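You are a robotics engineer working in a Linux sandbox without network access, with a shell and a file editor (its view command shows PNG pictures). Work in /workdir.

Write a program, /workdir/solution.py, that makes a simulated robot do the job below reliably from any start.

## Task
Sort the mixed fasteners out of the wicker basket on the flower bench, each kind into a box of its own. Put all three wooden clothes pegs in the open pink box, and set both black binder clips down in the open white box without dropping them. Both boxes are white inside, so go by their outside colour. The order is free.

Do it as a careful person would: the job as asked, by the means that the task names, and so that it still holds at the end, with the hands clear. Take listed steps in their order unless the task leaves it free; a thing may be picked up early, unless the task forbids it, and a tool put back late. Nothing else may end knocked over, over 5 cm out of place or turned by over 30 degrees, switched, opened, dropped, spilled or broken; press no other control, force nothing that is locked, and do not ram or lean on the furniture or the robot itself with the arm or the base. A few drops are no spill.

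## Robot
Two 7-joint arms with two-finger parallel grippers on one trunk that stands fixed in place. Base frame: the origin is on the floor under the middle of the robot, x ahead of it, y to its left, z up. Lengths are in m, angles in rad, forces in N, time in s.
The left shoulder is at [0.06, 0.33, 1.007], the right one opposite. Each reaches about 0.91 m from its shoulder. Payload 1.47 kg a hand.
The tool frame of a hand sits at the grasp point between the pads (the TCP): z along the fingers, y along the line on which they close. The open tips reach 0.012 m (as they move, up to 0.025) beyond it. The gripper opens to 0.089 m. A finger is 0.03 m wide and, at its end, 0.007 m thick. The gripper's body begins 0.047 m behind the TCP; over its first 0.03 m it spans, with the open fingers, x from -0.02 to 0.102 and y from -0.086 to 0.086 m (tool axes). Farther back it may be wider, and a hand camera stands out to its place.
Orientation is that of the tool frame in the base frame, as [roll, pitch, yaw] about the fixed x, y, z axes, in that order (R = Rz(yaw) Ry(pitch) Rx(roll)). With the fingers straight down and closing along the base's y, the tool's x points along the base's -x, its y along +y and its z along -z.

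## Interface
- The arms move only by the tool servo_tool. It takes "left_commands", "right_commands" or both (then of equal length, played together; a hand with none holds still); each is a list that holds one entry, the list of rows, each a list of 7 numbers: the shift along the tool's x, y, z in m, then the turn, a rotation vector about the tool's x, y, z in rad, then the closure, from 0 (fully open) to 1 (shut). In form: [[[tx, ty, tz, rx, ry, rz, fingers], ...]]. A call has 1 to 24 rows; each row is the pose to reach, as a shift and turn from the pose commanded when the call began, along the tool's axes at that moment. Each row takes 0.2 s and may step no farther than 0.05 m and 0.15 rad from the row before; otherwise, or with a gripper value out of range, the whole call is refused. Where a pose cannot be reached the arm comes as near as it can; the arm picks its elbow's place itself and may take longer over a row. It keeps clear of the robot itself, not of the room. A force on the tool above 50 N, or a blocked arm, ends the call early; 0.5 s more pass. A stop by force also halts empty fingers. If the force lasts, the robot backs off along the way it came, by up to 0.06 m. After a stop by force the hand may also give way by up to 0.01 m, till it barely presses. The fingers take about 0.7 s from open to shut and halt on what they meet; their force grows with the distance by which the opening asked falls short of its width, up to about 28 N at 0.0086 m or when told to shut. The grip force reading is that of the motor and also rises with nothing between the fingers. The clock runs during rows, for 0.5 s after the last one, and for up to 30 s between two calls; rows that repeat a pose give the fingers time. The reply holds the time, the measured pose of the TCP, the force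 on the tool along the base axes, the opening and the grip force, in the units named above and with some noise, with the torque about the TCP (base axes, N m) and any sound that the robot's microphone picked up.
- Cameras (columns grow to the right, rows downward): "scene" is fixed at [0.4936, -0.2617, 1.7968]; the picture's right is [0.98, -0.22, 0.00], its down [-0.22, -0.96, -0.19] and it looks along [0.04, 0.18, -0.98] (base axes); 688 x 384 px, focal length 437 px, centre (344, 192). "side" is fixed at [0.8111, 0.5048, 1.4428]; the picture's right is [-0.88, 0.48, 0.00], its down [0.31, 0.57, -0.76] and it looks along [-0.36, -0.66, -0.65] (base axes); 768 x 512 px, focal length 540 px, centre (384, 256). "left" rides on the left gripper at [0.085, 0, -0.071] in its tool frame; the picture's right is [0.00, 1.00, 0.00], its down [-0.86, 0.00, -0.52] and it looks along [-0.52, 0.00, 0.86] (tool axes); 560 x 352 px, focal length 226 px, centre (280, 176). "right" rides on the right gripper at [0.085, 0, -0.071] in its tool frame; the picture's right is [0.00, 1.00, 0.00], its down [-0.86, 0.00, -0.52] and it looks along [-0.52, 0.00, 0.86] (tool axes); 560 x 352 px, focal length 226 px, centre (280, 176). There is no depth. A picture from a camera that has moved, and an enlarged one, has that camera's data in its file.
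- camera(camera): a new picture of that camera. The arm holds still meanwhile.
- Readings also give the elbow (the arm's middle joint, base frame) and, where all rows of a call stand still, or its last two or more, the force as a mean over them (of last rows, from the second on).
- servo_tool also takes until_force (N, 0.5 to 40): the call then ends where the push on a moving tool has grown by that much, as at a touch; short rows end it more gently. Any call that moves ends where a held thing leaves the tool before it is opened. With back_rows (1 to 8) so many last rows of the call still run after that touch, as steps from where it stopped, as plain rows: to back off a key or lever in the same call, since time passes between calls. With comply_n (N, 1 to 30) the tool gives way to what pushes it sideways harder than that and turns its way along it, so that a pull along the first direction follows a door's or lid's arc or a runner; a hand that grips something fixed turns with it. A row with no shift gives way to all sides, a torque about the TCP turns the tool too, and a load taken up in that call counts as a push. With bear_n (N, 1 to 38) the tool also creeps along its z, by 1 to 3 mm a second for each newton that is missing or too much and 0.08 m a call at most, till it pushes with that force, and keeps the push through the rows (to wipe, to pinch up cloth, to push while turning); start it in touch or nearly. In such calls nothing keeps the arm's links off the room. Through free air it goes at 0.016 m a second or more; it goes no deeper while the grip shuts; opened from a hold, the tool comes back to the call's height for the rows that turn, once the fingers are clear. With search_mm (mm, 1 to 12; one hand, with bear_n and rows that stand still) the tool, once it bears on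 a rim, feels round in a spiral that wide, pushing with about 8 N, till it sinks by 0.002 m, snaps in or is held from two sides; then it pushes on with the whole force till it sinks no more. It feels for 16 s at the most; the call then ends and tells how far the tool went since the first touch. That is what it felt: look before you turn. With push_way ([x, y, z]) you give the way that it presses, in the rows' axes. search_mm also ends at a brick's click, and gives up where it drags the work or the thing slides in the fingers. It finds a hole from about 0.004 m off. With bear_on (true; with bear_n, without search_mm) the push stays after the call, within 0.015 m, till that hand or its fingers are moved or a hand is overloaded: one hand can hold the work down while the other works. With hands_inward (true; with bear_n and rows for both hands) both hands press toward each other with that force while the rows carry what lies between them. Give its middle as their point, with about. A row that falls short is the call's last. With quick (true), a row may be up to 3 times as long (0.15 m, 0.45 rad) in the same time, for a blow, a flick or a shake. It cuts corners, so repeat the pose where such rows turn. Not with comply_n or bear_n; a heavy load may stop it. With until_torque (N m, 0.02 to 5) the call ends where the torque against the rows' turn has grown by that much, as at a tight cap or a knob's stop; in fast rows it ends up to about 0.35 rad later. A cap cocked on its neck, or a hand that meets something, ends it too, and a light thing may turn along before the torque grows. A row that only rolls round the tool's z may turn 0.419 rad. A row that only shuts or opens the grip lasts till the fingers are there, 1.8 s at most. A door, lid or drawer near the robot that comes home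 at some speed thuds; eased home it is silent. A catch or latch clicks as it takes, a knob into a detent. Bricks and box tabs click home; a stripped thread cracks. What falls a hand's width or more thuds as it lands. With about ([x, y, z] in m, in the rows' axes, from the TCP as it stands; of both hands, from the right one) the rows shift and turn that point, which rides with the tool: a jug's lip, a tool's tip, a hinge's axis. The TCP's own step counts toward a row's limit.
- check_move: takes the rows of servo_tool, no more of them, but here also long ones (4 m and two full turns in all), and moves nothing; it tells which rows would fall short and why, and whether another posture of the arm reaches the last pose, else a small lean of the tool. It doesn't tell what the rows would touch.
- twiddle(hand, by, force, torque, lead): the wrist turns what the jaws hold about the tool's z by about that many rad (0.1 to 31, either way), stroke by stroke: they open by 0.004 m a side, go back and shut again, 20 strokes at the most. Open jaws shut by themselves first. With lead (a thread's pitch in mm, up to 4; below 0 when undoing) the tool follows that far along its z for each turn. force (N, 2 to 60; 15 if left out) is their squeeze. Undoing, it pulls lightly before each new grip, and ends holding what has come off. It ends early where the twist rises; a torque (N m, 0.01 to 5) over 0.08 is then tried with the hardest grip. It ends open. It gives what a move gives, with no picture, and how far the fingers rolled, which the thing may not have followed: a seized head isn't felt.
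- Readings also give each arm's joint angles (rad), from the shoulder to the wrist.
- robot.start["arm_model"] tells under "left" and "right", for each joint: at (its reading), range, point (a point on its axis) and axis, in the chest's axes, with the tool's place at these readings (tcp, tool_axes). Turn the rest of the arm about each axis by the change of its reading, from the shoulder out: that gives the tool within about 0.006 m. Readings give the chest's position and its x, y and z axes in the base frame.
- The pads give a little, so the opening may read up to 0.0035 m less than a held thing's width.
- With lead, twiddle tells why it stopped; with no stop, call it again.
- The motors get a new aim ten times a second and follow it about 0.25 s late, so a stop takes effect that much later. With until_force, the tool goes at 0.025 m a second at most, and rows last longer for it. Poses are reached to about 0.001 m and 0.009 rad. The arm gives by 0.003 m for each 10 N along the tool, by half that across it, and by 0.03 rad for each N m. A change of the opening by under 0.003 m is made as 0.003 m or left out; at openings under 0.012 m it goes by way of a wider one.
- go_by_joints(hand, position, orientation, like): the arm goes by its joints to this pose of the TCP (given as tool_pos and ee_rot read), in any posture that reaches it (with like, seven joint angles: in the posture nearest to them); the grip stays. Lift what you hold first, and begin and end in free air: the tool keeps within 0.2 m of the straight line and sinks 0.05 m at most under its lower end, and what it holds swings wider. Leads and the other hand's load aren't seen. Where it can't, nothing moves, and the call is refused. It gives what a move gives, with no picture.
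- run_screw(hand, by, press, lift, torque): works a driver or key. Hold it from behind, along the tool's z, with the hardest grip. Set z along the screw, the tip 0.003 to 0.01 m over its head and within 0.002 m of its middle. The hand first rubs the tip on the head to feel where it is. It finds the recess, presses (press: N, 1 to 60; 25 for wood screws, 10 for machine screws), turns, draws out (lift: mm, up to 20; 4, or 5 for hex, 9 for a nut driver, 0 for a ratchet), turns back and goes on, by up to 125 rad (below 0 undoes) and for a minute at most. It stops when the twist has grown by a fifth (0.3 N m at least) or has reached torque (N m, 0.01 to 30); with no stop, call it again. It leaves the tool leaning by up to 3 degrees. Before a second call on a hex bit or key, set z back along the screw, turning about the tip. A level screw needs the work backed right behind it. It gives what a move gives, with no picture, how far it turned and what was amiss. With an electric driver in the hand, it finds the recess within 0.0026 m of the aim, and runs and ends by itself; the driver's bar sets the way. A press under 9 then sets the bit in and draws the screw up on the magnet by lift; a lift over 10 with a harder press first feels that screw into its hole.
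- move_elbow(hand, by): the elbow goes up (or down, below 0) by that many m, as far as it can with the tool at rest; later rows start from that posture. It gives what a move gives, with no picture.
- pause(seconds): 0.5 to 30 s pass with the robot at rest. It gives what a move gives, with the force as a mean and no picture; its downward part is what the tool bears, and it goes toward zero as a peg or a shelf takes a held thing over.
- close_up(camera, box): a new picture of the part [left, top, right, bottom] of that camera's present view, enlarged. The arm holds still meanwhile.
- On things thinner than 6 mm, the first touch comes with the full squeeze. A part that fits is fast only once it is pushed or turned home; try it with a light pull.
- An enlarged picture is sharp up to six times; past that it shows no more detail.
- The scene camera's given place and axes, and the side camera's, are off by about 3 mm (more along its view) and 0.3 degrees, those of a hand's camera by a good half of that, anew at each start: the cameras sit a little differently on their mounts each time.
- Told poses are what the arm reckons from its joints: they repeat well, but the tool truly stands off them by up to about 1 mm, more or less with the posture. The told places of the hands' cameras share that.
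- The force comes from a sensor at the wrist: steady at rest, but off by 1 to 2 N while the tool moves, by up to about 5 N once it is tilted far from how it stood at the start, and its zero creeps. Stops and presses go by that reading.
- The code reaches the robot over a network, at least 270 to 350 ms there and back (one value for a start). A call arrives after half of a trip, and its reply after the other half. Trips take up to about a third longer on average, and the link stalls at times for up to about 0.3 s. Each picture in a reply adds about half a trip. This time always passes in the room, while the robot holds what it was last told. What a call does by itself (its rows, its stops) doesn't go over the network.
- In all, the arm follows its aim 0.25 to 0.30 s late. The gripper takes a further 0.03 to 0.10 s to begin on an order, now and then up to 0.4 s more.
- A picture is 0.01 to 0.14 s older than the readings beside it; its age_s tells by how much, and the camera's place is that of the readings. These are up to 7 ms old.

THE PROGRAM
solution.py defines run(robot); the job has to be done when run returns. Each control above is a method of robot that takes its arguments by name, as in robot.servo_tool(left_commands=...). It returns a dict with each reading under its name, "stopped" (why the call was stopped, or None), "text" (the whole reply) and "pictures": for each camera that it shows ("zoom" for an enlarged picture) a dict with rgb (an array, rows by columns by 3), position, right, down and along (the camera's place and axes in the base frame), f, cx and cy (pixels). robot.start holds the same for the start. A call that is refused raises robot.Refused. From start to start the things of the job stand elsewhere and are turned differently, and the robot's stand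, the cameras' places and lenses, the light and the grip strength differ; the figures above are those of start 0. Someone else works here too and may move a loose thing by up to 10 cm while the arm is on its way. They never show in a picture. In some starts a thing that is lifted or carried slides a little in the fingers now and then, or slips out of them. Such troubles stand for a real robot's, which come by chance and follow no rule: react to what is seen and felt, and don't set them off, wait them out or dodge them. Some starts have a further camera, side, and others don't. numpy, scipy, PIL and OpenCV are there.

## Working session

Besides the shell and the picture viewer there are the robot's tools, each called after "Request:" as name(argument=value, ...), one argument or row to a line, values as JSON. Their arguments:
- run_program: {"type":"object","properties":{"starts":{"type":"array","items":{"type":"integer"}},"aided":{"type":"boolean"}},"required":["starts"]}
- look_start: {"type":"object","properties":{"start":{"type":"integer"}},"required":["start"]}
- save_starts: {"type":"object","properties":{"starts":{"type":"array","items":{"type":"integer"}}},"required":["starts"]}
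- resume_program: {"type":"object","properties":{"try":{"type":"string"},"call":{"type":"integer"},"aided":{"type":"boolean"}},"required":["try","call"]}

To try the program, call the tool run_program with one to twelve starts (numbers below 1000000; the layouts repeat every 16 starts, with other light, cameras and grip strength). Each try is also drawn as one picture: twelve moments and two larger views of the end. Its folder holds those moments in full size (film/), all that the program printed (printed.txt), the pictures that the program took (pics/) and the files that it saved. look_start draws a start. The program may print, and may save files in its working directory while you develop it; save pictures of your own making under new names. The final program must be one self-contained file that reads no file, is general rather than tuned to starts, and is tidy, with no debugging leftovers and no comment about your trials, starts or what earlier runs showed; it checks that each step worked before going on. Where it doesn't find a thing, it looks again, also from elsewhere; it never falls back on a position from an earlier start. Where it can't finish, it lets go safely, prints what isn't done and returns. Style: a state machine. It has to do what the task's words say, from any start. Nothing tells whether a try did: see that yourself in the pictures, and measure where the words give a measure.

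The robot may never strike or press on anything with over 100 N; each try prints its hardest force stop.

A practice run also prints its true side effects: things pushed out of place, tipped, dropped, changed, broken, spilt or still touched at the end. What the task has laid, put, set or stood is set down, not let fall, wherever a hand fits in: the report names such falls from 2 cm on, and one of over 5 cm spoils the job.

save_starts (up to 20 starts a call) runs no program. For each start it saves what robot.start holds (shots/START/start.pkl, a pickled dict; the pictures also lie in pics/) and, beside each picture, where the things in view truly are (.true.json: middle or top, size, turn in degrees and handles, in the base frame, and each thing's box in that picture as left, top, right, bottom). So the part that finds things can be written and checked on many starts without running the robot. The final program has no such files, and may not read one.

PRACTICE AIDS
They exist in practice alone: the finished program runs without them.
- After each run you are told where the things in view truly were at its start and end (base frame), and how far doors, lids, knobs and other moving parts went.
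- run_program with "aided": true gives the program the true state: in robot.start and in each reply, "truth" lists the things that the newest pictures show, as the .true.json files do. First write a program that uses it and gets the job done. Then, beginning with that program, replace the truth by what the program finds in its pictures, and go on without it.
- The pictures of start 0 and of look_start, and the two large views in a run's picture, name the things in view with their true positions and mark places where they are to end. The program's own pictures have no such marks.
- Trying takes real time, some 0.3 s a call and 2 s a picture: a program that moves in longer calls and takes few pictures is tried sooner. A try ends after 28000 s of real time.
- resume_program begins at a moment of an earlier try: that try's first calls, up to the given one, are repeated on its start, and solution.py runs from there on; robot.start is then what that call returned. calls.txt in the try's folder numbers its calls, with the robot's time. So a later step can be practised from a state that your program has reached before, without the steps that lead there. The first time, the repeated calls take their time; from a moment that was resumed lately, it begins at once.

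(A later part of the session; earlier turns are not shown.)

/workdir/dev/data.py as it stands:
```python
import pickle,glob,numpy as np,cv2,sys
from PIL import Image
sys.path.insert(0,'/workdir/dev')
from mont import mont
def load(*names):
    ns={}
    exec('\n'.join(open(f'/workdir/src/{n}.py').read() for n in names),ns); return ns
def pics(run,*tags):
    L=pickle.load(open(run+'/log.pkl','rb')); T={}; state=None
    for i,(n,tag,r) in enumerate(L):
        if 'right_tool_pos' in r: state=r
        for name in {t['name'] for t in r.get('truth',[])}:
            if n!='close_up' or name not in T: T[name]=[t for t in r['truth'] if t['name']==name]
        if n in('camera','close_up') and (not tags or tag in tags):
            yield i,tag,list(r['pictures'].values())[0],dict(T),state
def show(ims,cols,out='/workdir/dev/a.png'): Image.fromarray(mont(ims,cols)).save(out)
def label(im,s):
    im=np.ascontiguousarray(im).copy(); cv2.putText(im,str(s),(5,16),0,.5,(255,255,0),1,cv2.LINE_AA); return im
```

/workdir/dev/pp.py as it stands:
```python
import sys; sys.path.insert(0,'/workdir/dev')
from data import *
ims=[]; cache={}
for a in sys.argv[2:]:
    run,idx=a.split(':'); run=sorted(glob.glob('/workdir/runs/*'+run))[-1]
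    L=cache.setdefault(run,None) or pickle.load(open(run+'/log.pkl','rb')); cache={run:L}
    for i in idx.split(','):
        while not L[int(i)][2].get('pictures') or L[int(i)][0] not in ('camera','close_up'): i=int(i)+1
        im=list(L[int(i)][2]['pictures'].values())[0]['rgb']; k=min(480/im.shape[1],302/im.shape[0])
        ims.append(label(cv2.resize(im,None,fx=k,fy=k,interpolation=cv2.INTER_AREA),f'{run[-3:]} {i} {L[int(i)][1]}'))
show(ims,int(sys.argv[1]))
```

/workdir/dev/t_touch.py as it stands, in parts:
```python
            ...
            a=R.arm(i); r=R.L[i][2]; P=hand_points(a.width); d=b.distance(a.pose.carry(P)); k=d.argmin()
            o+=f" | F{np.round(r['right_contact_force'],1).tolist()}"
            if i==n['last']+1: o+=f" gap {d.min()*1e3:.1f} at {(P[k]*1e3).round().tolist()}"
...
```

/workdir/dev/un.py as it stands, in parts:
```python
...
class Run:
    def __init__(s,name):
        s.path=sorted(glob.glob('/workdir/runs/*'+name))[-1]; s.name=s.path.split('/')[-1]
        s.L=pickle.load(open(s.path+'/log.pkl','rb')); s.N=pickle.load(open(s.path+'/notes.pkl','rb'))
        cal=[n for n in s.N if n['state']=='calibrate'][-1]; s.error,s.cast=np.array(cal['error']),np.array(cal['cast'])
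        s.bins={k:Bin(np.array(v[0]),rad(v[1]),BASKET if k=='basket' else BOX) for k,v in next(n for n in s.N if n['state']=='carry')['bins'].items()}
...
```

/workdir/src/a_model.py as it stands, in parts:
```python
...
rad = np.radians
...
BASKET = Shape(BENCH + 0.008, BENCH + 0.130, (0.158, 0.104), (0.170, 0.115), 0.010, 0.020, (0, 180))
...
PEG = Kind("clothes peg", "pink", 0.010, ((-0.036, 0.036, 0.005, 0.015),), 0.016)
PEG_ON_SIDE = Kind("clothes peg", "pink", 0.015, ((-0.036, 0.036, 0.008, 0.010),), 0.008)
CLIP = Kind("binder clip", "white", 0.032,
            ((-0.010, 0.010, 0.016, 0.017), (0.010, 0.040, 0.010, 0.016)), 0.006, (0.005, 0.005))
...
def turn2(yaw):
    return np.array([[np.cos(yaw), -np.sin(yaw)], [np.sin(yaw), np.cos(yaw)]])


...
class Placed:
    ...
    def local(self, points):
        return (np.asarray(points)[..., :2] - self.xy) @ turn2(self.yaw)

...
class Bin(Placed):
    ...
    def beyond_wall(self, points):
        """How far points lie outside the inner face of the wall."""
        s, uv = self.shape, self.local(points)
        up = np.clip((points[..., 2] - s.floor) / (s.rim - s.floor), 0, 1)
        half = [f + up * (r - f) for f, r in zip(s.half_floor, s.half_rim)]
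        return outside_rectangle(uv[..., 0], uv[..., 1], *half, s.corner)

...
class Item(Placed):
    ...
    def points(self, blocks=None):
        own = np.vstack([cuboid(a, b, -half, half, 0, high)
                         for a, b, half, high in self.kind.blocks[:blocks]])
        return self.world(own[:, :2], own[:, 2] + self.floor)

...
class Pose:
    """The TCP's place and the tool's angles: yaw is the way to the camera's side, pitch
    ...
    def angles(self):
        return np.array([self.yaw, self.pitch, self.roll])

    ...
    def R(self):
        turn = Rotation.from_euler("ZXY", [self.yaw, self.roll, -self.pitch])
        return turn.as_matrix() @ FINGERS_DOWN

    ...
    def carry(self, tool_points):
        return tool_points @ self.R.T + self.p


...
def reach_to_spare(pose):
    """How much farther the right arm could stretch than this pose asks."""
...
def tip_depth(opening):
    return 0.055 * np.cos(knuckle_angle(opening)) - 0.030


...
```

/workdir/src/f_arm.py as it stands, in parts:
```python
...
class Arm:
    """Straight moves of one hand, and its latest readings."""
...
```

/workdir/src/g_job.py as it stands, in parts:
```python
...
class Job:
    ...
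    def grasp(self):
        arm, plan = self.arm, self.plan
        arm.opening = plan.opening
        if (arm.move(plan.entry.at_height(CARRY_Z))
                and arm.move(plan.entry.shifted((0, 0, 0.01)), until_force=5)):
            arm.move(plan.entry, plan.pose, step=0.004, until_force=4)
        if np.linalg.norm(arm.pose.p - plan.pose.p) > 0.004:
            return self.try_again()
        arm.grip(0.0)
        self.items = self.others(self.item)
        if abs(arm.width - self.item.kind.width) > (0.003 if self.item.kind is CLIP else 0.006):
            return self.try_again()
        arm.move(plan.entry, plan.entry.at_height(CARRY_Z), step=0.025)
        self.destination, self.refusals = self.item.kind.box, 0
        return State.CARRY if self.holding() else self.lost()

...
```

Request:
run_program(
  starts=[200,201,202,203,204,205],
  aided=true,
)

```text
start 200: the program ran to its end; ended at 1073 s after 369 calls; force stops 0; side effects: none; picture: runs/018_start200/film.png
truly, at the start (base frame, m): clothes peg middle [0.475, 0.08, 0.751], turned -90.0 degrees; gift box middle [0.525, -0.389, 0.788], turned -81.0 degrees; clothes peg middle [0.535, 0.01, 0.751], turned -90.0 degrees; clothes peg middle [0.5, 0.16, 0.751], turned -90.0 degrees; binder clip middle [0.53, 0.095, 0.751], turned -90.0 degrees; gift box middle [0.499, -0.173, 0.788], turned 167.0 degrees; binder clip middle [0.48, 0.01, 0.751], turned -90.0 degrees; wicker basket middle [0.48, 0.1, 0.805], turned -90.0 degrees; clothes peg jaw middle [0.5, 0.155, 0.76], turned to -0.0 degrees (shut 0.0, open 17.0); clothes peg jaw middle [0.475, 0.075, 0.76], turned to -0.0 degrees (shut 0.0, open 17.0); binder clip jaw middle [0.53, 0.09, 0.761], turned to -0.0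 degrees (shut 0.0, open 28.0); binder clip jaw middle [0.48, 0.005, 0.761], turned to -0.0 degrees (shut 0.0, open 28.0); clothes peg jaw middle [0.535, 0.005, 0.76], turned to -0.0 degrees (shut 0.0, open 17.0)
truly, at the end (base frame, m): clothes peg middle [0.489, 0.251, 0.76], turned 177.0 degrees; gift box middle [0.525, -0.389, 0.788], turned -81.0 degrees; clothes peg middle [0.399, 0.028, 0.76], turned 84.0 degrees; clothes peg middle [0.491, 0.208, 0.753], turned -15.0 degrees; binder clip middle [0.476, -0.16, 0.762], turned 109.0 degrees; gift box middle [0.499, -0.173, 0.788], turned 167.0 degrees; binder clip middle [0.514, -0.165, 0.757], turned -149.0 degrees; binder clip jaw middle [0.48, -0.159, 0.752], turned to -0.0 degrees (shut 0.0, open 28.0); binder clip jaw middle [0.513, -0.166, 0.747], turned to -0.0 degrees (shut 0.0, open 28.0); clothes peg jaw middle [0.399, 0.03, 0.751], turned to -0.0 degrees (shut 0.0, open 17.0); wicker basket middle [0.48, 0.1, 0.805], turned -90.0 degrees
truly, parts that move: clothes peg jaw turns from 0 (shut) to 17 (open) degrees: -0 at the start, -0 to -0 on the way, -0 at the end; clothes peg jaw turns from 0 (shut) to 17 (open) degrees: -0 at the start, -0 to -0 on the way, -0 at the end; binder clip jaw turns from 0 (shut) to 28 (open) degrees: -0 at the start, -0 to -0 on the way, -0 at the end; binder clip jaw turns from 0 (shut) to 28 (open) degrees: -0 at the start, -0 to -0 on the way, -0 at the end; clothes peg jaw turns from 0 (shut) to 17 (open) degrees: -0 at the start, -0 to -0 on the way, -0 at the end; tool drawer slides from 0 (shut) to 300 (open) mm: 0 at the start, 0 to 0 on the way, 0 at the end; ribbon drawer slides from 0 (shut) to 300 (open) mm: 0 at the start, 0 to 0 on the way, 0 at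 the end; clothes peg jaw turns from 0 (shut) to 17 (open) degrees: -0 at the start, -0 to -0 on the way, -0 at the end
fault 200 ('scatter', '', 7)
Not done: 3 clothes peg(s) not seen in the pink box.
su grP grP grC grV grV grC grP grC+ grC+ drV drP drP drP drP drP drP drP drP drP drV co se

start 201: the program ran to its end; ended at 1160 s after 408 calls; force stops 0; side effects: none; picture: runs/018_start201/film.png
truly, at the start (base frame, m): clothes peg middle [0.525, 0.03, 0.751], turned -90.0 degrees; gift box middle [0.63, -0.25, 0.788], turned -90.0 degrees; clothes peg middle [0.585, -0.04, 0.751], turned -90.0 degrees; clothes peg middle [0.55, 0.11, 0.751], turned -90.0 degrees; binder clip middle [0.58, 0.045, 0.751], turned -90.0 degrees; gift box middle [0.451, -0.336, 0.788], turned -3.0 degrees; binder clip middle [0.53, -0.04, 0.751], turned -90.0 degrees; wicker basket middle [0.53, 0.05, 0.805], turned -90.0 degrees; clothes peg jaw middle [0.525, 0.025, 0.76], turned to -0.0 degrees (shut 0.0, open 17.0); clothes peg jaw middle [0.55, 0.105, 0.76], turned to -0.0 degrees (shut 0.0, open 17.0); binder clip jaw middle [0.53, -0.045, 0.761], turned to -0.0 degrees (shut 0.0, open 28.0); binder clip jaw middle [0.58, 0.04, 0.761], turned to -0.0 degrees (shut 0.0, open 28.0); clothes peg jaw middle [0.585, -0.045, 0.76], turned to -0.0 degrees (shut 0.0, open 17.0)
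truly, at the end (base frame, m): clothes peg middle [0.613, -0.226, 0.756], turned 47.0 degrees; gift box middle [0.63, -0.25, 0.788], turned -90.0 degrees; clothes peg middle [0.539, 0.183, 0.753], turned -174.0 degrees; clothes peg middle [0.645, -0.244, 0.749], turned -139.0 degrees; binder clip middle [0.487, -0.305, 0.747], turned -139.0 degrees; gift box middle [0.451, -0.336, 0.788], turned -3.0 degrees; binder clip middle [0.439, -0.344, 0.747], turned 33.0 degrees; clothes peg jaw middle [0.636, -0.24, 0.749], turned to -0.0 degrees (shut 0.0, open 17.0); clothes peg jaw middle [0.615, -0.224, 0.747], turned to -0.0 degrees (shut 0.0, open 17.0); binder clip jaw middle [0.483, -0.308, 0.757], turned to -0.0 degrees (shut 0.0, open 28.0); binder clip jaw middle [0.443, -0.342, 0.757], turned to -0.0 degrees (shut 0.0, open 28.0); black paper offcut middle [0.807, -0.247, 0.744], its own corners [[0.733, -0.19, 0.756], [0.75, -0.305, 0.751], [0.875, -0.329, 0.741], [0.869, -0.165, 0.74]], 100% lying open; wicker basket middle [0.53, 0.05, 0.805], turned -90.0 degrees; short maroon offcut middle [0.836, -0.259, 0.742], its own corners [[0.795, -0.231, 0.742], [0.78, -0.306, 0.748], [0.891, -0.334, 0.741], [0.878, -0.165, 0.74]], 100% lying open; gold wrapping sheet middle [0.787, -0.423, 0.747], its own corners [[0.699, -0.351, 0.75], [0.715, -0.512, 0.74], [0.874, -0.498, 0.74], [0.86, -0.334, 0.74]], 100% lying open
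truly, parts that move: clothes peg jaw turns from 0 (shut) to 17 (open) degrees: -0 at the start, -0 to -0 on the way, -0 at the end; clothes peg jaw turns from 0 (shut) to 17 (open) degrees: -0 at the start, -0 to -0 on the way, -0 at the end; binder clip jaw turns from 0 (shut) to 28 (open) degrees: -0 at the start, -0 to -0 on the way, -0 at the end; binder clip jaw turns from 0 (shut) to 28 (open) degrees: -0 at the start, -0 to -0 on the way, -0 at the end; clothes peg jaw turns from 0 (shut) to 17 (open) degrees: -0 at the start, -0 to -0 on the way, -0 at the end; binder clip jaw turns from 0 (shut) to 28 (open) degrees: -0 at the start, -0 to -0 on the way, -0 at the end; tool drawer slides from 0 (shut) to 300 (open) mm: 0 at the start, 0 to 0 on the way, 0 at the end; clothes peg jaw turns from 0 (shut) to 17 (open) degrees: -0 at the start, -0 to -0 on the way, -0 at the end
fault 201 ('scatter', '', 7)
Not done: 1 clothes peg(s) not seen in the pink box.
su grP grP grC grP grP grP grP grC+ grC+ grV+ drP drV drP drV drP drV drV drV drV drV grP+ co se

start 202: the program ran to its end; ended at 1215 s after 416 calls; force stops 0; side effects: none; picture: runs/018_start202/film.png
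truly, at the start (base frame, m): clothes peg middle [0.475, 0.08, 0.751], turned -90.0 degrees; gift box middle [0.563, -0.173, 0.788], turned -14.0 degrees; clothes peg middle [0.535, 0.01, 0.751], turned -90.0 degrees; clothes peg middle [0.5, 0.16, 0.751], turned -90.0 degrees; binder clip middle [0.53, 0.095, 0.751], turned -90.0 degrees; gift box middle [0.392, -0.357, 0.788], turned -172.0 degrees; binder clip middle [0.48, 0.01, 0.751], turned -90.0 degrees; wicker basket middle [0.48, 0.1, 0.805], turned -90.0 degrees; clothes peg jaw middle [0.475, 0.075, 0.76], turned to -0.0 degrees (shut 0.0, open 17.0); binder clip jaw middle [0.48, 0.005, 0.761], turned to -0.0 degrees (shut 0.0, open 28.0); clothes peg jaw middle [0.5, 0.155, 0.76], turned to -0.0 degrees (shut 0.0, open 17.0); binder clip jaw middle [0.53, 0.09, 0.761], turned to -0.0 degrees (shut 0.0, open 28.0); clothes peg jaw middle [0.535, 0.005, 0.76], turned to -0.0 degrees (shut 0.0, open 17.0)
truly, at the end (base frame, m): clothes peg middle [0.482, -0.036, 0.751], turned 165.0 degrees; gift box middle [0.563, -0.173, 0.788], turned -14.0 degrees; clothes peg middle [0.572, -0.164, 0.749], turned -144.0 degrees; clothes peg middle [0.508, 0.214, 0.753], turned 27.0 degrees; binder clip middle [0.554, -0.038, 0.751], turned 172.0 degrees; gift box middle [0.392, -0.357, 0.788], turned -172.0 degrees; binder clip middle [0.447, 0.241, 0.761], turned -15.0 degrees; clothes peg jaw middle [0.574, -0.173, 0.749], turned to -0.0 degrees (shut 0.0, open 17.0); clothes peg jaw middle [0.478, -0.035, 0.76], turned to -0.0 degrees (shut 0.0, open 17.0)
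truly, parts that move: clothes peg jaw turns from 0 (shut) to 17 (open) degrees: -0 at the start, -0 to -0 on the way, -0 at the end; binder clip jaw turns from 0 (shut) to 28 (open) degrees: -0 at the start, -0 to -0 on the way, -0 at the end; clothes peg jaw turns from 0 (shut) to 17 (open) degrees: -0 at the start, -0 to -0 on the way, -0 at the end; binder clip jaw turns from 0 (shut) to 28 (open) degrees: -0 at the start, -0 to -0 on the way, -0 at the end; clothes peg jaw turns from 0 (shut) to 17 (open) degrees: -0 at the start, -0 to -0 on the way, -0 at the end; binder clip jaw turns from 0 (shut) to 28 (open) degrees: -0 at the start, -0 to -0 on the way, -0 at the end; clothes peg jaw turns from 0 (shut) to 17 (open) degrees: -0 at the start, -0 to -0 on the way, -0 at the end; tool drawer slides from 0 (shut) to 300 (open) mm: 0 at the start, 0 to 0 on the way, 0 at the end
fault 202 ('scatter', '', 7)
Not done: 2 clothes peg(s) not seen in the pink box.
Not done: 2 binder clip(s) not seen in the white box.
su grP grP grP grP grC grP grC grV grC grV drV grV+ drP drC drC drP drC drC drP drC drC drP drV drC drC co se

start 203: the program ran to its end; ended at 734 s after 272 calls; force stops 0; side effects: none; picture: runs/018_start203/film.png
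truly, at the start (base frame, m): clothes peg middle [0.525, 0.08, 0.751], turned -90.0 degrees; gift box middle [0.63, -0.2, 0.788], turned -90.0 degrees; clothes peg middle [0.585, 0.01, 0.751], turned -90.0 degrees; clothes peg middle [0.55, 0.16, 0.751], turned -90.0 degrees; binder clip middle [0.58, 0.095, 0.751], turned -90.0 degrees; gift box middle [0.471, -0.372, 0.788], turned -94.0 degrees; binder clip middle [0.53, 0.01, 0.751], turned -90.0 degrees; wicker basket middle [0.53, 0.1, 0.805], turned -90.0 degrees; clothes peg jaw middle [0.525, 0.075, 0.76], turned to -0.0 degrees (shut 0.0, open 17.0); clothes peg jaw middle [0.55, 0.155, 0.76], turned to -0.0 degrees (shut 0.0, open 17.0); binder clip jaw middle [0.53, 0.005, 0.761], turned to -0.0 degrees (shut 0.0, open 28.0); binder clip jaw middle [0.58, 0.09, 0.761], turned to -0.0 degrees (shut 0.0, open 28.0)
truly, at the end (base frame, m): clothes peg middle [0.633, -0.198, 0.756], turned 46.0 degrees; gift box middle [0.63, -0.2, 0.788], turned -90.0 degrees; clothes peg middle [0.617, -0.17, 0.747], turned -137.0 degrees; clothes peg middle [0.662, -0.211, 0.749], turned -138.0 degrees; binder clip middle [0.505, -0.341, 0.747], turned -140.0 degrees; gift box middle [0.471, -0.372, 0.788], turned -94.0 degrees; binder clip middle [0.447, -0.382, 0.757], turned -42.0 degrees; binder clip jaw middle [0.448, -0.382, 0.747], turned to -0.0 degrees (shut 0.0, open 28.0); binder clip jaw middle [0.502, -0.344, 0.757], turned to -0.0 degrees (shut 0.0, open 28.0); clothes peg jaw middle [0.614, -0.173, 0.756], turned to -0.0 degrees (shut 0.0, open 17.0); clothes peg jaw middle [0.635, -0.196, 0.747], turned to -0.0 degrees (shut 0.0, open 17.0); clothes peg jaw middle [0.653, -0.208, 0.749], turned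 to -0.0 degrees (shut 0.0, open 17.0)
truly, parts that move: clothes peg jaw turns from 0 (shut) to 17 (open) degrees: -0 at the start, -0 to -0 on the way, -0 at the end; clothes peg jaw turns from 0 (shut) to 17 (open) degrees: -0 at the start, -0 to -0 on the way, -0 at the end; binder clip jaw turns from 0 (shut) to 28 (open) degrees: -0 at the start, -0 to -0 on the way, -0 at the end; binder clip jaw turns from 0 (shut) to 28 (open) degrees: -0 at the start, -0 to -0 on the way, -0 at the end; binder clip jaw turns from 0 (shut) to 28 (open) degrees: -0 at the start, -0 to -0 on the way, -0 at the end; tool drawer slides from 0 (shut) to 300 (open) mm: 0 at the start, 0 to 0 on the way, 0 at the end; clothes peg jaw turns from 0 (shut) to 17 (open) degrees: -0 at the start, -0 to -0 on the way, -0 at the end; ribbon drawer slides from 0 (shut) to 300 (open) mm: 0 at the start, 0 to 0 on the way, 0 at the end
fault 203 ('scatter', '', 7)
Done: three pegs are in the pink box and two clips in the white one.
su grP grP grP grP grP grP grP grC grP+ grC+ grC+ drP grV+ grP+ co

start 204: the program ran to its end; ended at 1174 s after 407 calls; force stops 0; side effects: none; picture: runs/018_start204/film.png
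truly, at the start (base frame, m): clothes peg middle [0.525, 0.08, 0.751], turned -90.0 degrees; gift box middle [0.63, -0.2, 0.788], turned -90.0 degrees; clothes peg middle [0.585, 0.01, 0.751], turned -90.0 degrees; clothes peg middle [0.55, 0.16, 0.751], turned -90.0 degrees; binder clip middle [0.58, 0.095, 0.751], turned -90.0 degrees; gift box middle [0.477, -0.257, 0.788], turned -179.0 degrees; binder clip middle [0.53, 0.01, 0.751], turned -90.0 degrees; binder clip jaw middle [0.53, 0.006, 0.761], turned to -0.0 degrees (shut 0.0, open 28.0); wicker basket middle [0.53, 0.1, 0.805], turned -90.0 degrees; clothes peg jaw middle [0.585, 0.006, 0.76], turned to -0.0 degrees (shut 0.0, open 17.0); clothes peg jaw middle [0.525, 0.076, 0.76], turned to -0.0 degrees (shut 0.0, open 17.0); clothes peg jaw middle [0.55, 0.156, 0.76], turned to -0.0 degrees (shut 0.0, open 17.0); binder clip jaw middle [0.58, 0.091, 0.761], turned to -0.0 degrees (shut 0.0, open 28.0)
truly, at the end (base frame, m): clothes peg middle [0.634, -0.201, 0.749], turned -50.0 degrees; gift box middle [0.63, -0.2, 0.788], turned -90.0 degrees; clothes peg middle [0.616, 0.184, 0.76], turned -82.0 degrees; clothes peg middle [0.654, -0.183, 0.756], turned -44.0 degrees; binder clip middle [0.487, -0.264, 0.757], turned -55.0 degrees; gift box middle [0.477, -0.257, 0.788], turned -179.0 degrees; binder clip middle [0.475, 0.241, 0.761], turned -172.0 degrees; binder clip jaw middle [0.487, -0.265, 0.747], turned to -0.0 degrees (shut 0.0, open 28.0); clothes peg jaw middle [0.63, -0.21, 0.749], turned to -0.0 degrees (shut 0.0, open 17.0); clothes peg jaw middle [0.656, -0.184, 0.747], turned to -0.0 degrees (shut 0.0, open 17.0); wicker basket middle [0.53, 0.1, 0.805], turned -90.0 degrees
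truly, parts that move: binder clip jaw turns from 0 (shut) to 28 (open) degrees: -0 at the start, -0 to -0 on the way, -0 at the end; clothes peg jaw turns from 0 (shut) to 17 (open) degrees: -0 at the start, -0 to -0 on the way, -0 at the end; clothes peg jaw turns from 0 (shut) to 17 (open) degrees: -0 at the start, -0 to -0 on the way, -0 at the end; clothes peg jaw turns from 0 (shut) to 17 (open) degrees: -0 at the start, -0 to -0 on the way, -0 at the end; binder clip jaw turns from 0 (shut) to 28 (open) degrees: -0 at the start, -0 to -0 on the way, -0 at the end; tool drawer slides from 0 (shut) to 300 (open) mm: 0 at the start, 0 to 0 on the way, 0 at the end; binder clip jaw turns from 0 (shut) to 28 (open) degrees: -0 at the start, -0 to -0 on the way, -0 at the end; ribbon drawer slides from 0 (shut) to 300 (open) mm: 0 at the start, 0 to 0 on the way, 0 at the end
fault 204 ('scatter', '', 7)
Not done: 1 clothes peg(s) not seen in the pink box.
Not done: 1 binder clip(s) not seen in the white box.
su grP grP grC grV grC drP grP grP grV+ drC grC+ drP drP grP+ drC drP drC drP drC drP drC co se

start 205: the program ran to its end; ended at 95 s after 40 calls; force stops 0; side effects: none; picture: runs/018_start205/film.png
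truly, at the start (base frame, m): clothes peg middle [0.525, 0.08, 0.751], turned -90.0 degrees; gift box middle [0.63, -0.2, 0.788], turned -90.0 degrees; clothes peg middle [0.585, 0.01, 0.751], turned -90.0 degrees; clothes peg middle [0.55, 0.16, 0.751], turned -90.0 degrees; binder clip middle [0.58, 0.095, 0.751], turned -90.0 degrees; gift box middle [0.446, -0.202, 0.788], turned -29.0 degrees; binder clip middle [0.53, 0.01, 0.751], turned -90.0 degrees; wicker basket middle [0.53, 0.1, 0.805], turned -90.0 degrees; clothes peg jaw middle [0.55, 0.155, 0.76], turned to -0.0 degrees (shut 0.0, open 17.0); clothes peg jaw middle [0.525, 0.075, 0.76], turned to -0.0 degrees (shut 0.0, open 17.0); binder clip jaw middle [0.53, 0.005, 0.761], turned to -0.0 degrees (shut 0.0, open 28.0); binder clip jaw middle [0.58, 0.09, 0.761], turned to -0.0 degrees (shut 0.0, open 28.0); clothes peg jaw middle [0.585, 0.005, 0.76], turned to -0.0 degrees (shut 0.0, open 17.0)
truly, at the end (base frame, m): clothes peg middle [0.525, 0.08, 0.751], turned -90.0 degrees; gift box middle [0.63, -0.2, 0.788], turned -90.0 degrees; clothes peg middle [0.585, 0.01, 0.751], turned -90.0 degrees; clothes peg middle [0.582, 0.205, 0.751], turned 153.0 degrees; binder clip middle [0.58, 0.095, 0.751], turned -90.0 degrees; gift box middle [0.446, -0.202, 0.788], turned -29.0 degrees; binder clip middle [0.53, 0.01, 0.751], turned -90.0 degrees; wicker basket middle [0.53, 0.1, 0.805], turned -90.0 degrees; clothes peg jaw middle [0.578, 0.207, 0.76], turned to -0.0 degrees (shut 0.0, open 17.0); binder clip jaw middle [0.58, 0.09, 0.761], turned to -0.0 degrees (shut 0.0, open 28.0); clothes peg jaw middle [0.525, 0.075, 0.76], turned to -0.0 degrees (shut 0.0, open 17.0); binder clip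 jaw middle [0.53, 0.005, 0.761], turned to -0.0 degrees (shut 0.0, open 28.0); clothes peg jaw middle [0.585, 0.005, 0.76], turned to -0.0 degrees (shut 0.0, open 17.0); foam block middle [0.859, 0.276, 0.763], turned -54.0 degrees; ribbon drawer middle [0.575, 0.345, 0.617], slid to 0.0 (shut 0.0, open 0.3); bright blossom spray middle [0.935, 0.169, 0.766], turned -90.0 degrees
truly, parts that move: clothes peg jaw turns from 0 (shut) to 17 (open) degrees: -0 at the start, -0 to -0 on the way, -0 at the end; clothes peg jaw turns from 0 (shut) to 17 (open) degrees: -0 at the start, -0 to -0 on the way, -0 at the end; binder clip jaw turns from 0 (shut) to 28 (open) degrees: -0 at the start, -0 to -0 on the way, -0 at the end; binder clip jaw turns from 0 (shut) to 28 (open) degrees: -0 at the start, -0 to -0 on the way, -0 at the end; clothes peg jaw turns from 0 (shut) to 17 (open) degrees: -0 at the start, -0 to -0 on the way, -0 at the end; binder clip jaw turns from 0 (shut) to 28 (open) degrees: -0 at the start, -0 to -0 on the way, -0 at the end; clothes peg jaw turns from 0 (shut) to 17 (open) degrees: -0 at the start, -0 to -0 on the way, -0 at the end; tool drawer slides from 0 (shut) to 300 (open) mm: 0 at the start, 0 to 0 on the way, 0 at the end
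fault 205 ('scatter', '', 7)
Not found: basket, pink, white
Not done: 3 clothes peg(s) not seen in the pink box.
Not done: 2 binder clip(s) not seen in the white box.
su grP su
```

```bash
cd /workdir/dev; python3 - <<'E'
import pickle,glob,re,numpy as np
r='/workdir/runs/018_start205'
L=pickle.load(open(r+'/log.pkl','rb'))
for i in range(14,len(L)):
    n,t,x=L[i]
    if n=='servo_tool': print(i,t,x.get('right_tool_pos'),x.get('right_ee_rot'),x['right_joint angles'],x.get('stopped'), [l[:150] for l in x['text'].split('\n') if not re.match(r'(t:|left|right_|right joints|chest|truth)',l)][:2])
E
python3 pp.py 4 018_start205:3,22,24,26,30,34,38
```

```text
15 approach [0.5511, 0.155, 0.9456] [3.14, -0.258, 1.588] [0.648, 0.675, 0.113, 1.21, 0.138, 1.093, -0.911] None []
18 grasp [0.5509, 0.1574, 0.9444] [3.14, -0.258, 1.587] [0.651, 0.681, 0.113, 1.203, 0.136, 1.093, -0.906] None []
19 grasp [0.5517, 0.1572, 0.8073] [3.14, -0.264, 1.583] [0.637, 0.824, 0.133, 1.368, 0.143, 0.787, -0.956] None []
20 grasp [0.5513, 0.1567, 0.7769] [3.14, -0.262, 1.583] [0.656, 0.869, 0.106, 1.375, 0.175, 0.735, -0.984] None []
21 grasp [0.5511, 0.157, 0.7773] [3.14, -0.264, 1.583] [0.658, 0.869, 0.106, 1.375, 0.175, 0.735, -0.983] None []
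22 grasp [0.552, 0.1563, 0.9445] [-3.138, -0.258, 1.581] [0.646, 0.684, 0.115, 1.199, 0.138, 1.098, -0.904] None []
23 carry [0.5716, 0.2383, 0.9465] [-3.138, -0.266, 0.548] [0.887, 1.171, -0.148, 0.356, 0.065, 1.363, 0.291] None ['right hand out of reach, approached as far as the arm can: row 9 (row 9: the arm is stretched; short by 0.004 m and 0.035 rad)']
24 carry [0.5714, 0.2423, 0.9141] [-3.138, -0.256, 0.524] [0.913, 1.119, -0.164, 0.546, 0.07, 1.237, 0.319] None []
25 carry [0.5722, 0.2425, 0.9145] [-3.136, -0.262, 0.515] [0.915, 1.108, -0.166, 0.569, 0.07, 1.222, 0.328] None ['heard: thud']
26 carry [0.5714, 0.2417, 0.9303] [-3.136, -0.262, 0.515] [0.902, 1.159, -0.168, 0.428, 0.073, 1.311, 0.33] None ['right hand out of reach, approached as far as the arm can: row 2 (row 2: the arm is stretched; short by 0.015 m and 0.0 rad)']
27 carry [0.5699, 0.24, 0.9444] [-3.136, -0.265, 0.515] [0.899, 1.166, -0.173, 0.374, 0.08, 1.354, 0.328] None []
28 inspect [0.5584, 0.2221, 0.9595] [-3.142, -0.278, 0.44] [0.862, 1.37, -0.164, -0.063, 0.051, 1.581, 0.417] None ['right hand out of reach, approached as far as the arm can: row 1 (row 1: joint 4 at its end (1 is at the shoulder); short by 0.01 m and 0.035 rad)']
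30 survey [0.5578, 0.2206, 0.9606] [3.142, -0.276, 0.442] [0.86, 1.37, -0.162, -0.07, 0.052, 1.588, 0.415] None ['right hand out of reach, approached as far as the arm can: row 1 (row 1: joint 4 at its end (1 is at the shoulder); short by 0.037 m and 0.035 rad)']
32 survey [0.5571, 0.2201, 0.9639] [-3.141, -0.276, 0.433] [0.862, 1.363, -0.164, -0.066, 0.051, 1.593, 0.424] None ['right hand out of reach, approached as far as the arm can: row 1 (row 1: joint 4 at its end (1 is at the shoulder); short by 0.033 m and 0.052 rad)']
34 survey [0.5577, 0.2178, 0.9648] [-3.141, -0.276, 0.433] [0.859, 1.368, -0.164, -0.08, 0.051, 1.6, 0.422] None ['right hand out of reach, approached as far as the arm can: row 1 (row 1: joint 4 at its end (1 is at the shoulder); short by 0.035 m and 0.035 rad)']
36 survey [0.5576, 0.2164, 0.9663] [3.129, -0.27, 0.434] [0.862, 1.353, -0.168, -0.056, 0.047, 1.602, 0.419] None ['right hand out of reach, approached as far as the arm can: row 1 (row 1: joint 4 at its end (1 is at the shoulder); short by 0.037 m and 0.035 rad)']
38 survey [0.557, 0.2159, 0.9682] [3.131, -0.271, 0.426] [0.862, 1.351, -0.169, -0.058, 0.045, 1.607, 0.428] None ['right hand out of reach, approached as far as the arm can: row 1 (row 1: joint 4 at its end (1 is at the shoulder); short by 0.038 m and 0.052 rad)']
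40 finish [0.5564, 0.2151, 1.026] [3.133, -0.274, 0.427] [0.913, 1.023, -0.188, 0.398, 0.045, 1.48, 0.41] None ['right hand out of reach, approached as far as the arm can: row 2 (row 2: the arm is stretched; short by 0.007 m and 0.0 rad)']
```

View /workdir/dev/a.png

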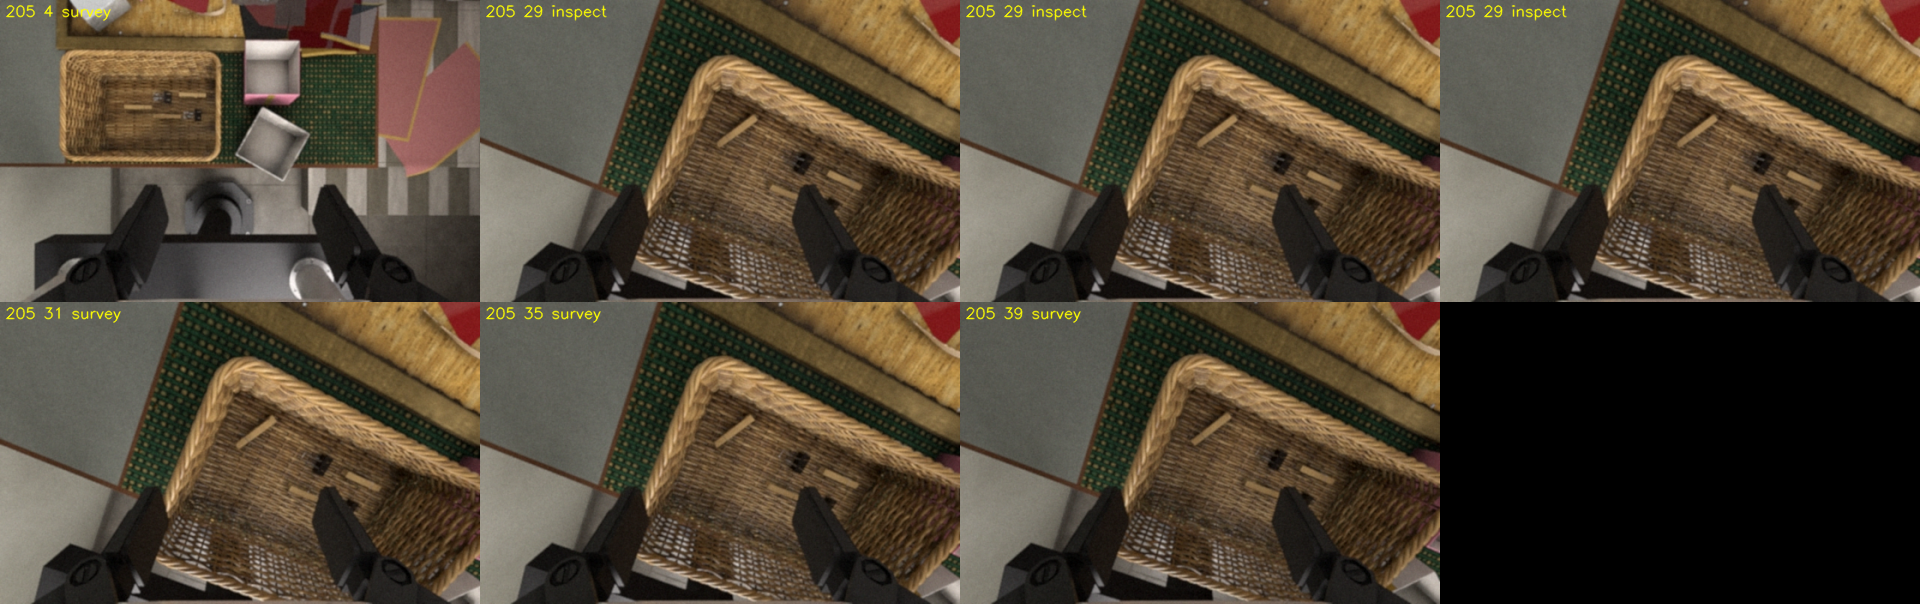

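```bash
cd /workdir/dev; cat > t_drags.py <<'E'
from un import *
print('spare',reach_to_spare(Pose(np.array([.5716,.2383,.9465]),.548-np.pi+np.pi,rad(15))))
for r in sorted(glob.glob('/workdir/runs/'+sys.argv[1]+'*')):
    L=pickle.load(open(r+'/log.pkl','rb')); N=pickle.load(open(r+'/notes.pkl','rb')); last=None
    for n in N:
        if n['state']!='drag': continue
        it=n['item']; b=n['bins']['basket']; B=Bin(np.array(b[0]),rad(b[1]),BASKET)
        I=Item(np.array(it[2]),rad(it[3]),{'C':CLIP,'P':PEG,'V':PEG_ON_SIDE}[it[1]],BASKET.floor,'basket')
        calls=''.join('s' if L[i][0]=='servo_tool' and not L[i][2]['args'] else 'B' if 'bear_n' in L[i][2]['args'] else ('T' if L[i][2]['stopped'] else 'f') if 'until_force' in L[i][2]['args'] else L[i][0][:2] for i in range(n['first'],n['last']+1))
        print(r[-3:],n['first'],it[1],(np.subtract(it[2],b[0])*1e3).round(),it[3],it[4],'wall',round(-B.beyond_wall(I.points()).max()*1e3),calls,'short' if any('out of reach' in L[i][2].get('text','') for i in range(n['first'],n['last']+1)) else '')
E
python3 t_drags.py 018
```

```text
spare -0.009818245208466636
200 177 V [ 12. 114.] 153 0.93 wall 21 scaclcasfTBs 
200 189 P [-84. -90.] 89 0.85 wall 14 scaclcasfTBs 
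200 201 P [  9. 150.] 177 0.88 wall 1 scaclcas short
200 209 P [  8. 150.] -3 0.9 wall 1 scaclcas short
200 217 P [-81. -82.] 88 0.87 wall 16 scaclcasfTBs 
200 230 P [  9. 150.] -3 0.89 wall 1 scaclcas short
200 238 P [-81. -81.] -92 0.85 wall 16 scaclcasfTBs 
200 250 P [-83. -76.] -95 0.84 wall 13 scaclcasfTBs 
200 262 P [  9. 150.] -3 0.89 wall 1 scaclcas short
200 270 P [-82. -74.] -96 0.86 wall 13 scaclcasfTBs 
200 282 V [ 13. 111.] 157 0.92 wall 26 scaclcasfTBs 
201 185 P [ 17. 144.] 4 0.85 wall 7 scaclcasfTBs 
201 197 V [76. 22.] 120 0.86 wall 3 scaclcasfTBs 
201 209 P [ 16. 144.] 7 0.87 wall 4 scaclcasfTBs 
201 221 V [74. 26.] 120 0.85 wall 6 scaclcasfTBs 
201 233 P [ 12. 146.] 10 0.9 wall 1 scaclcasfTBs 
201 245 V [  9. 141.] 16 0.86 wall 0 scaclcasfTBs 
201 257 V [  8. 139.] 13 0.89 wall 3 scaclcasfTBs 
201 269 V [73. 27.] 121 0.85 wall 6 scaclcasfTBs 
201 281 V [  8. 139.] 12 0.9 wall 4 scaclcasfTBs 
201 293 V [72. 30.] 122 0.83 wall 6 scaclcasfTBs 
202 151 V [ 33. 122.] 68 0.9 wall 0 scaclcasfTBs 
202 185 P [  10. -132.] 169 0.92 wall 15 scaclcasfTBs 
202 197 C [ -9. 138.] -173 0.78 wall 3 scaclcasfTBs 
202 209 C [  58. -135.] -7 0.7 wall 3 scaclcasfTBs 
202 221 P [   8. -133.] 168 0.93 wall 13 scaclcasfTBs 
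202 233 C [-13. 139.] 174 0.91 wall 2 scaclcasfTBs 
202 245 C [  58. -135.] -8 0.7 wall 3 scaclcasfTBs 
202 257 P [   7. -134.] 167 0.97 wall 11 scaclcasfTBs 
202 269 C [-20. 137.] 167 0.8 wall 2 scaclcasfTBs 
202 281 C [  58. -135.] -8 0.74 wall 3 scaclcasfTBs 
202 293 P [   5. -134.] 166 0.94 wall 10 scaclcasfTBs 
202 305 V [ 36. 116.] -159 0.85 wall 22 scaclcasfTBs 
202 317 C [-19. 138.] 165 0.8 wall 0 scaclcasfTBs 
202 329 C [  58. -135.] -10 0.8 wall 2 scaclcasfTBs 
203 208 P [ 48. 126.] 116 0.87 wall -2 scaclcasfTBs 
204 98 P [ 60. -90.] 113 0.93 wall 26 scaclcasfTBs 
204 161 C [69. 11.] 117 0.72 wall 16 scaclcasfTBs 
204 196 P [77. 90.] 107 0.97 wall 11 scaclcasfTBs 
204 208 P [  23. -128.] -5 0.93 wall 21 scaclcasfTBs 
204 242 C [-69. 132.] -4 0.65 wall 10 scaclcasfTBs 
204 254 P [80. 89.] 106 0.99 wall 9 scaclcasfTBs 
204 266 C [-69. 130.] -6 0.67 wall 10 scaclcasfTBs 
204 278 P [84. 86.] 104 0.99 wall 6 scaclcasfTBs 
204 290 C [-68. 131.] -8 0.7 wall 10 scaclcasfTBs 
204 302 P [85. 86.] 102 0.97 wall 7 scaclcasfTBs 
204 314 C [-68. 133.] 3 0.41 wall 8 scaclcasfTBs 
```

```bash
cd /workdir/dev; cat > t_drags2.py <<'E'
from un import *
def truth_after(L,i,name):
    for j in range(i,len(L)):
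        T=[t for t in L[j][2].get('truth',[]) if t['name']==name]
        if L[j][0]=='camera' and L[j][1]=='inspect' and T: return T
def truth_before(L,i,name):
    for j in range(i,0,-1):
        T=[t for t in L[j][2].get('truth',[]) if t['name']==name]
        if L[j][0]=='camera' and T: return T
for r in sorted(glob.glob('/workdir/runs/'+sys.argv[1]+'*')):
    L=pickle.load(open(r+'/log.pkl','rb')); N=pickle.load(open(r+'/notes.pkl','rb'))
    P=lambda i:Arm(types.SimpleNamespace(start=L[i][2]),'right').pose
    for n in N:
        if n['state']!='drag': continue
        B=[i for i in range(n['first'],n['last']+1) if 'bear_n' in L[i][2]['args']]
        if not B: continue
        i=B[0]; a,b=P(i-1),P(i); it=n['item']; name='binder clip' if it[1]=='C' else 'clothes peg'
        near=lambda T,xy:min(T,key=lambda t:np.linalg.norm(np.subtract(t['centre'][:2],xy)))
        t0=near(truth_before(L,i,name),it[2]); T1=truth_after(L,i,name); t1=near(T1,t0['centre'][:2])
        d=(b.p-a.p)[:2]; u=d/np.linalg.norm(d); lean=np.degrees(np.arcsin(-a.R[:2,2]@u))
        tip=a.carry(np.array([(x,y,tip_depth(0)) for x in(-.016,.016) for y in(-.007,.007)])); low=tip[tip[:,2].argmin()]
        I=Placed(np.array(it[2]),rad(it[3]))
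        print(r[-3:],n['first'],it[1],'pitch,roll',np.degrees(a.angles[1:]).round(),'lean fwd',round(lean),'low corner',(I.local(low)*1e3).round(),round((low[2]-BASKET.floor)*1e3,1),'dz',round((b.p[2]-a.p[2])*1e3,1),'drag',(d@turn2(I.yaw)*1e3).round(),'F',L[i][2]['right_contact_force'],'moved',round(np.linalg.norm(np.subtract(t1['centre'][:2],t0['centre'][:2]))*1e3))
E
python3 t_drags2.py 018
```

```text
200 177 V pitch,roll [-10.  -0.] lean fwd 9 low corner [-15.   9.] 8.7 dz -8.9 drag [-14.  47.] F [0.7, 3.5, 4.5] moved 2
200 189 P pitch,roll [-10.  -0.] lean fwd 8 low corner [  8. -17.] 13.1 dz -13.3 drag [ 44. -47.] F [-1.4, -0.9, 3.8] moved 9
200 217 P pitch,roll [20.  0.] lean fwd 19 low corner [  8. -15.] 12.1 dz -12.5 drag [ 24. -60.] F [-1.2, -0.6, 4.1] moved 1
200 238 P pitch,roll [20.  0.] lean fwd 17 low corner [-3. 16.] 11.6 dz -11.8 drag [-24.  60.] F [0.4, -0.4, 0.9] moved 4
200 250 P pitch,roll [-10.  -0.] lean fwd 10 low corner [-9. 15.] 13.3 dz -13.2 drag [-21.  45.] F [0.0, -0.3, 1.3] moved 4
200 270 P pitch,roll [-20.  -0.] lean fwd 19 low corner [-14.   8.] 12.2 dz -12.4 drag [-22.  45.] F [-1.7, -0.8, 4.1] moved 0
200 282 V pitch,roll [-10.   0.] lean fwd 9 low corner [-2. 17.] 8.5 dz -8.8 drag [-8. 35.] F [0.3, 1.0, 0.4] moved 1
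201 185 P pitch,roll [-20.   0.] lean fwd 20 low corner [ -8. -26.] 6.8 dz -7.3 drag [-16. -63.] F [-0.3, 1.1, 3.1] moved 3
201 197 V pitch,roll [20. -0.] lean fwd 18 low corner [12. 11.] 7.6 dz -8.0 drag [50. 41.] F [2.3, -1.0, 2.9] moved 4
201 209 P pitch,roll [-20.  -0.] lean fwd 19 low corner [  5. -28.] 6.7 dz -7.1 drag [-19. -62.] F [-0.8, 1.5, 3.6] moved 2
201 221 V pitch,roll [20. -0.] lean fwd 18 low corner [13. 11.] 7.8 dz -8.2 drag [50. 42.] F [2.0, -2.3, 3.3] moved 1
201 233 P pitch,roll [-20.   0.] lean fwd 18 low corner [ -2. -28.] 6.8 dz -7.2 drag [-23. -61.] F [-0.5, 1.2, 3.2] moved 10
201 245 V pitch,roll [-10.  10.] lean fwd 14 low corner [  2. -29.] 5.3 dz -6.1 drag [-29. -59.] F [0.1, 1.4, 3.2] moved 2
201 257 V pitch,roll [-20.  -0.] lean fwd 19 low corner [  4. -16.] 7.0 dz -7.2 drag [-25. -60.] F [-0.1, 0.3, 1.8] moved 0
201 269 V pitch,roll [20.  0.] lean fwd 18 low corner [ 1. 16.] 8.1 dz -8.3 drag [50. 42.] F [2.6, -1.9, 4.1] moved 5
201 281 V pitch,roll [-20.   0.] lean fwd 19 low corner [ -9. -13.] 6.9 dz -7.4 drag [-25. -61.] F [-0.5, -0.4, 1.2] moved 2
201 293 V pitch,roll [-10. -10.] lean fwd 14 low corner [16.  7.] 8.5 dz -9.4 drag [50. 39.] F [3.2, -1.6, 4.1] moved 22
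202 151 V pitch,roll [-10.   0.] lean fwd 10 low corner [-17.  -2.] 18.9 dz -11.1 drag [-64. -14.] F [-0.1, 0.5, 0.6] moved 6
202 185 P pitch,roll [-20.   0.] lean fwd 16 low corner [-10. -14.] 11.4 dz -11.5 drag [ 18. -46.] F [0.3, -1.7, 3.3] moved 2
202 197 C pitch,roll [20.  0.] lean fwd 20 low corner [-3. 17.] 12.5 dz -13.0 drag [19. 61.] F [0.2, 1.3, 3.2] moved 6
202 209 C pitch,roll [20.  0.] lean fwd 19 low corner [-14.   7.] 8.7 dz -8.9 drag [-55.  35.] F [1.7, -1.2, 3.3] moved 0
202 221 P pitch,roll [-20.   0.] lean fwd 16 low corner [-10. -14.] 11.1 dz -11.4 drag [ 19. -45.] F [-0.2, -1.7, 3.5] moved 1
202 233 C pitch,roll [-10.  -0.] lean fwd 10 low corner [-15.  25.] 9.0 dz -8.8 drag [-18.  62.] F [-0.4, 2.3, 3.6] moved 7
202 245 C pitch,roll [20.  0.] lean fwd 19 low corner [-15.   8.] 8.3 dz -8.7 drag [-55.  34.] F [1.0, -2.0, 4.0] moved 0
202 257 P pitch,roll [-20.   0.] lean fwd 16 low corner [-11. -14.] 11.4 dz -11.7 drag [ 20. -46.] F [0.4, -1.7, 2.9] moved 2
202 269 C pitch,roll [20. -0.] lean fwd 19 low corner [ 4. 16.] 9.8 dz -10.0 drag [-25.  60.] F [0.5, 0.4, 0.9] moved 1
202 281 C pitch,roll [20.  0.] lean fwd 19 low corner [-14.   7.] 8.7 dz -9.1 drag [-56.  35.] F [-0.8, 0.4, 1.6] moved 0
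202 293 P pitch,roll [-20.  -0.] lean fwd 16 low corner [  4. -16.] 11.4 dz -11.6 drag [ 21. -46.] F [0.3, -1.8, 4.2] moved 3
202 305 V pitch,roll [-10.  -0.] lean fwd 8 low corner [-3. 17.] 8.4 dz -8.4 drag [50. 40.] F [1.0, 1.9, 3.4] moved 10
202 317 C pitch,roll [20. -0.] lean fwd 19 low corner [ 4. 16.] 9.9 dz -10.2 drag [-27.  58.] F [-1.0, 2.6, 3.8] moved 1
202 329 C pitch,roll [20. -0.] lean fwd 19 low corner [-5. 16.] 8.3 dz -8.7 drag [-56.  32.] F [1.3, -1.5, 3.4] moved 0
203 208 P pitch,roll [20.  0.] lean fwd 20 low corner [-12.  11.] 11.6 dz -6.7 drag [-36.  53.] F [0.1, 0.7, 2.9] moved 7
204 98 P pitch,roll [-10.  -0.] lean fwd 10 low corner [12. 12.] 14.7 dz -14.9 drag [57. 29.] F [1.8, -2.3, 3.7] moved 21
204 161 C pitch,roll [-10.  -0.] lean fwd 10 low corner [ 7. 15.] 16.4 dz -12.3 drag [36. 35.] F [0.1, -0.1, -0.4] moved 6
204 196 P pitch,roll [20. -0.] lean fwd 20 low corner [ 5. 16.] 10.8 dz -11.2 drag [-25.  58.] F [2.0, 1.7, 3.4] moved 3
204 208 P pitch,roll [-10.  -0.] lean fwd 9 low corner [-8. 15.] 13.7 dz -2.0 drag [-28.  41.] F [1.2, -0.8, 3.8] moved 44
204 242 C pitch,roll [20.  0.] lean fwd 19 low corner [16. -6.] 15.2 dz -15.5 drag [ 36. -54.] F [-1.0, 1.2, 3.3] moved 2
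204 254 P pitch,roll [20. -0.] lean fwd 19 low corner [ 4. 16.] 10.7 dz -10.8 drag [-26.  58.] F [1.3, 1.5, 3.7] moved 4
204 266 C pitch,roll [20. -0.] lean fwd 20 low corner [  6. -16.] 15.8 dz -16.1 drag [ 38. -52.] F [-0.9, 2.5, 4.1] moved 1
204 278 P pitch,roll [30. -0.] lean fwd 27 low corner [12. 12.] 9.6 dz -10.0 drag [-8. 64.] F [2.3, 1.0, 3.7] moved 1
204 290 C pitch,roll [20.  0.] lean fwd 20 low corner [16. -5.] 15.7 dz -16.1 drag [ 39. -50.] F [-0.7, 2.4, 4.5] moved 6
204 302 P pitch,roll [30.  0.] lean fwd 27 low corner [-2. 15.] 9.5 dz -10.0 drag [-11.  65.] F [0.9, 0.2, 2.4] moved 1
204 314 C pitch,roll [20.  0.] lean fwd 20 low corner [15. -8.] 14.1 dz -14.5 drag [ 29. -57.] F [-1.0, 1.7, 4.3] moved 7
```

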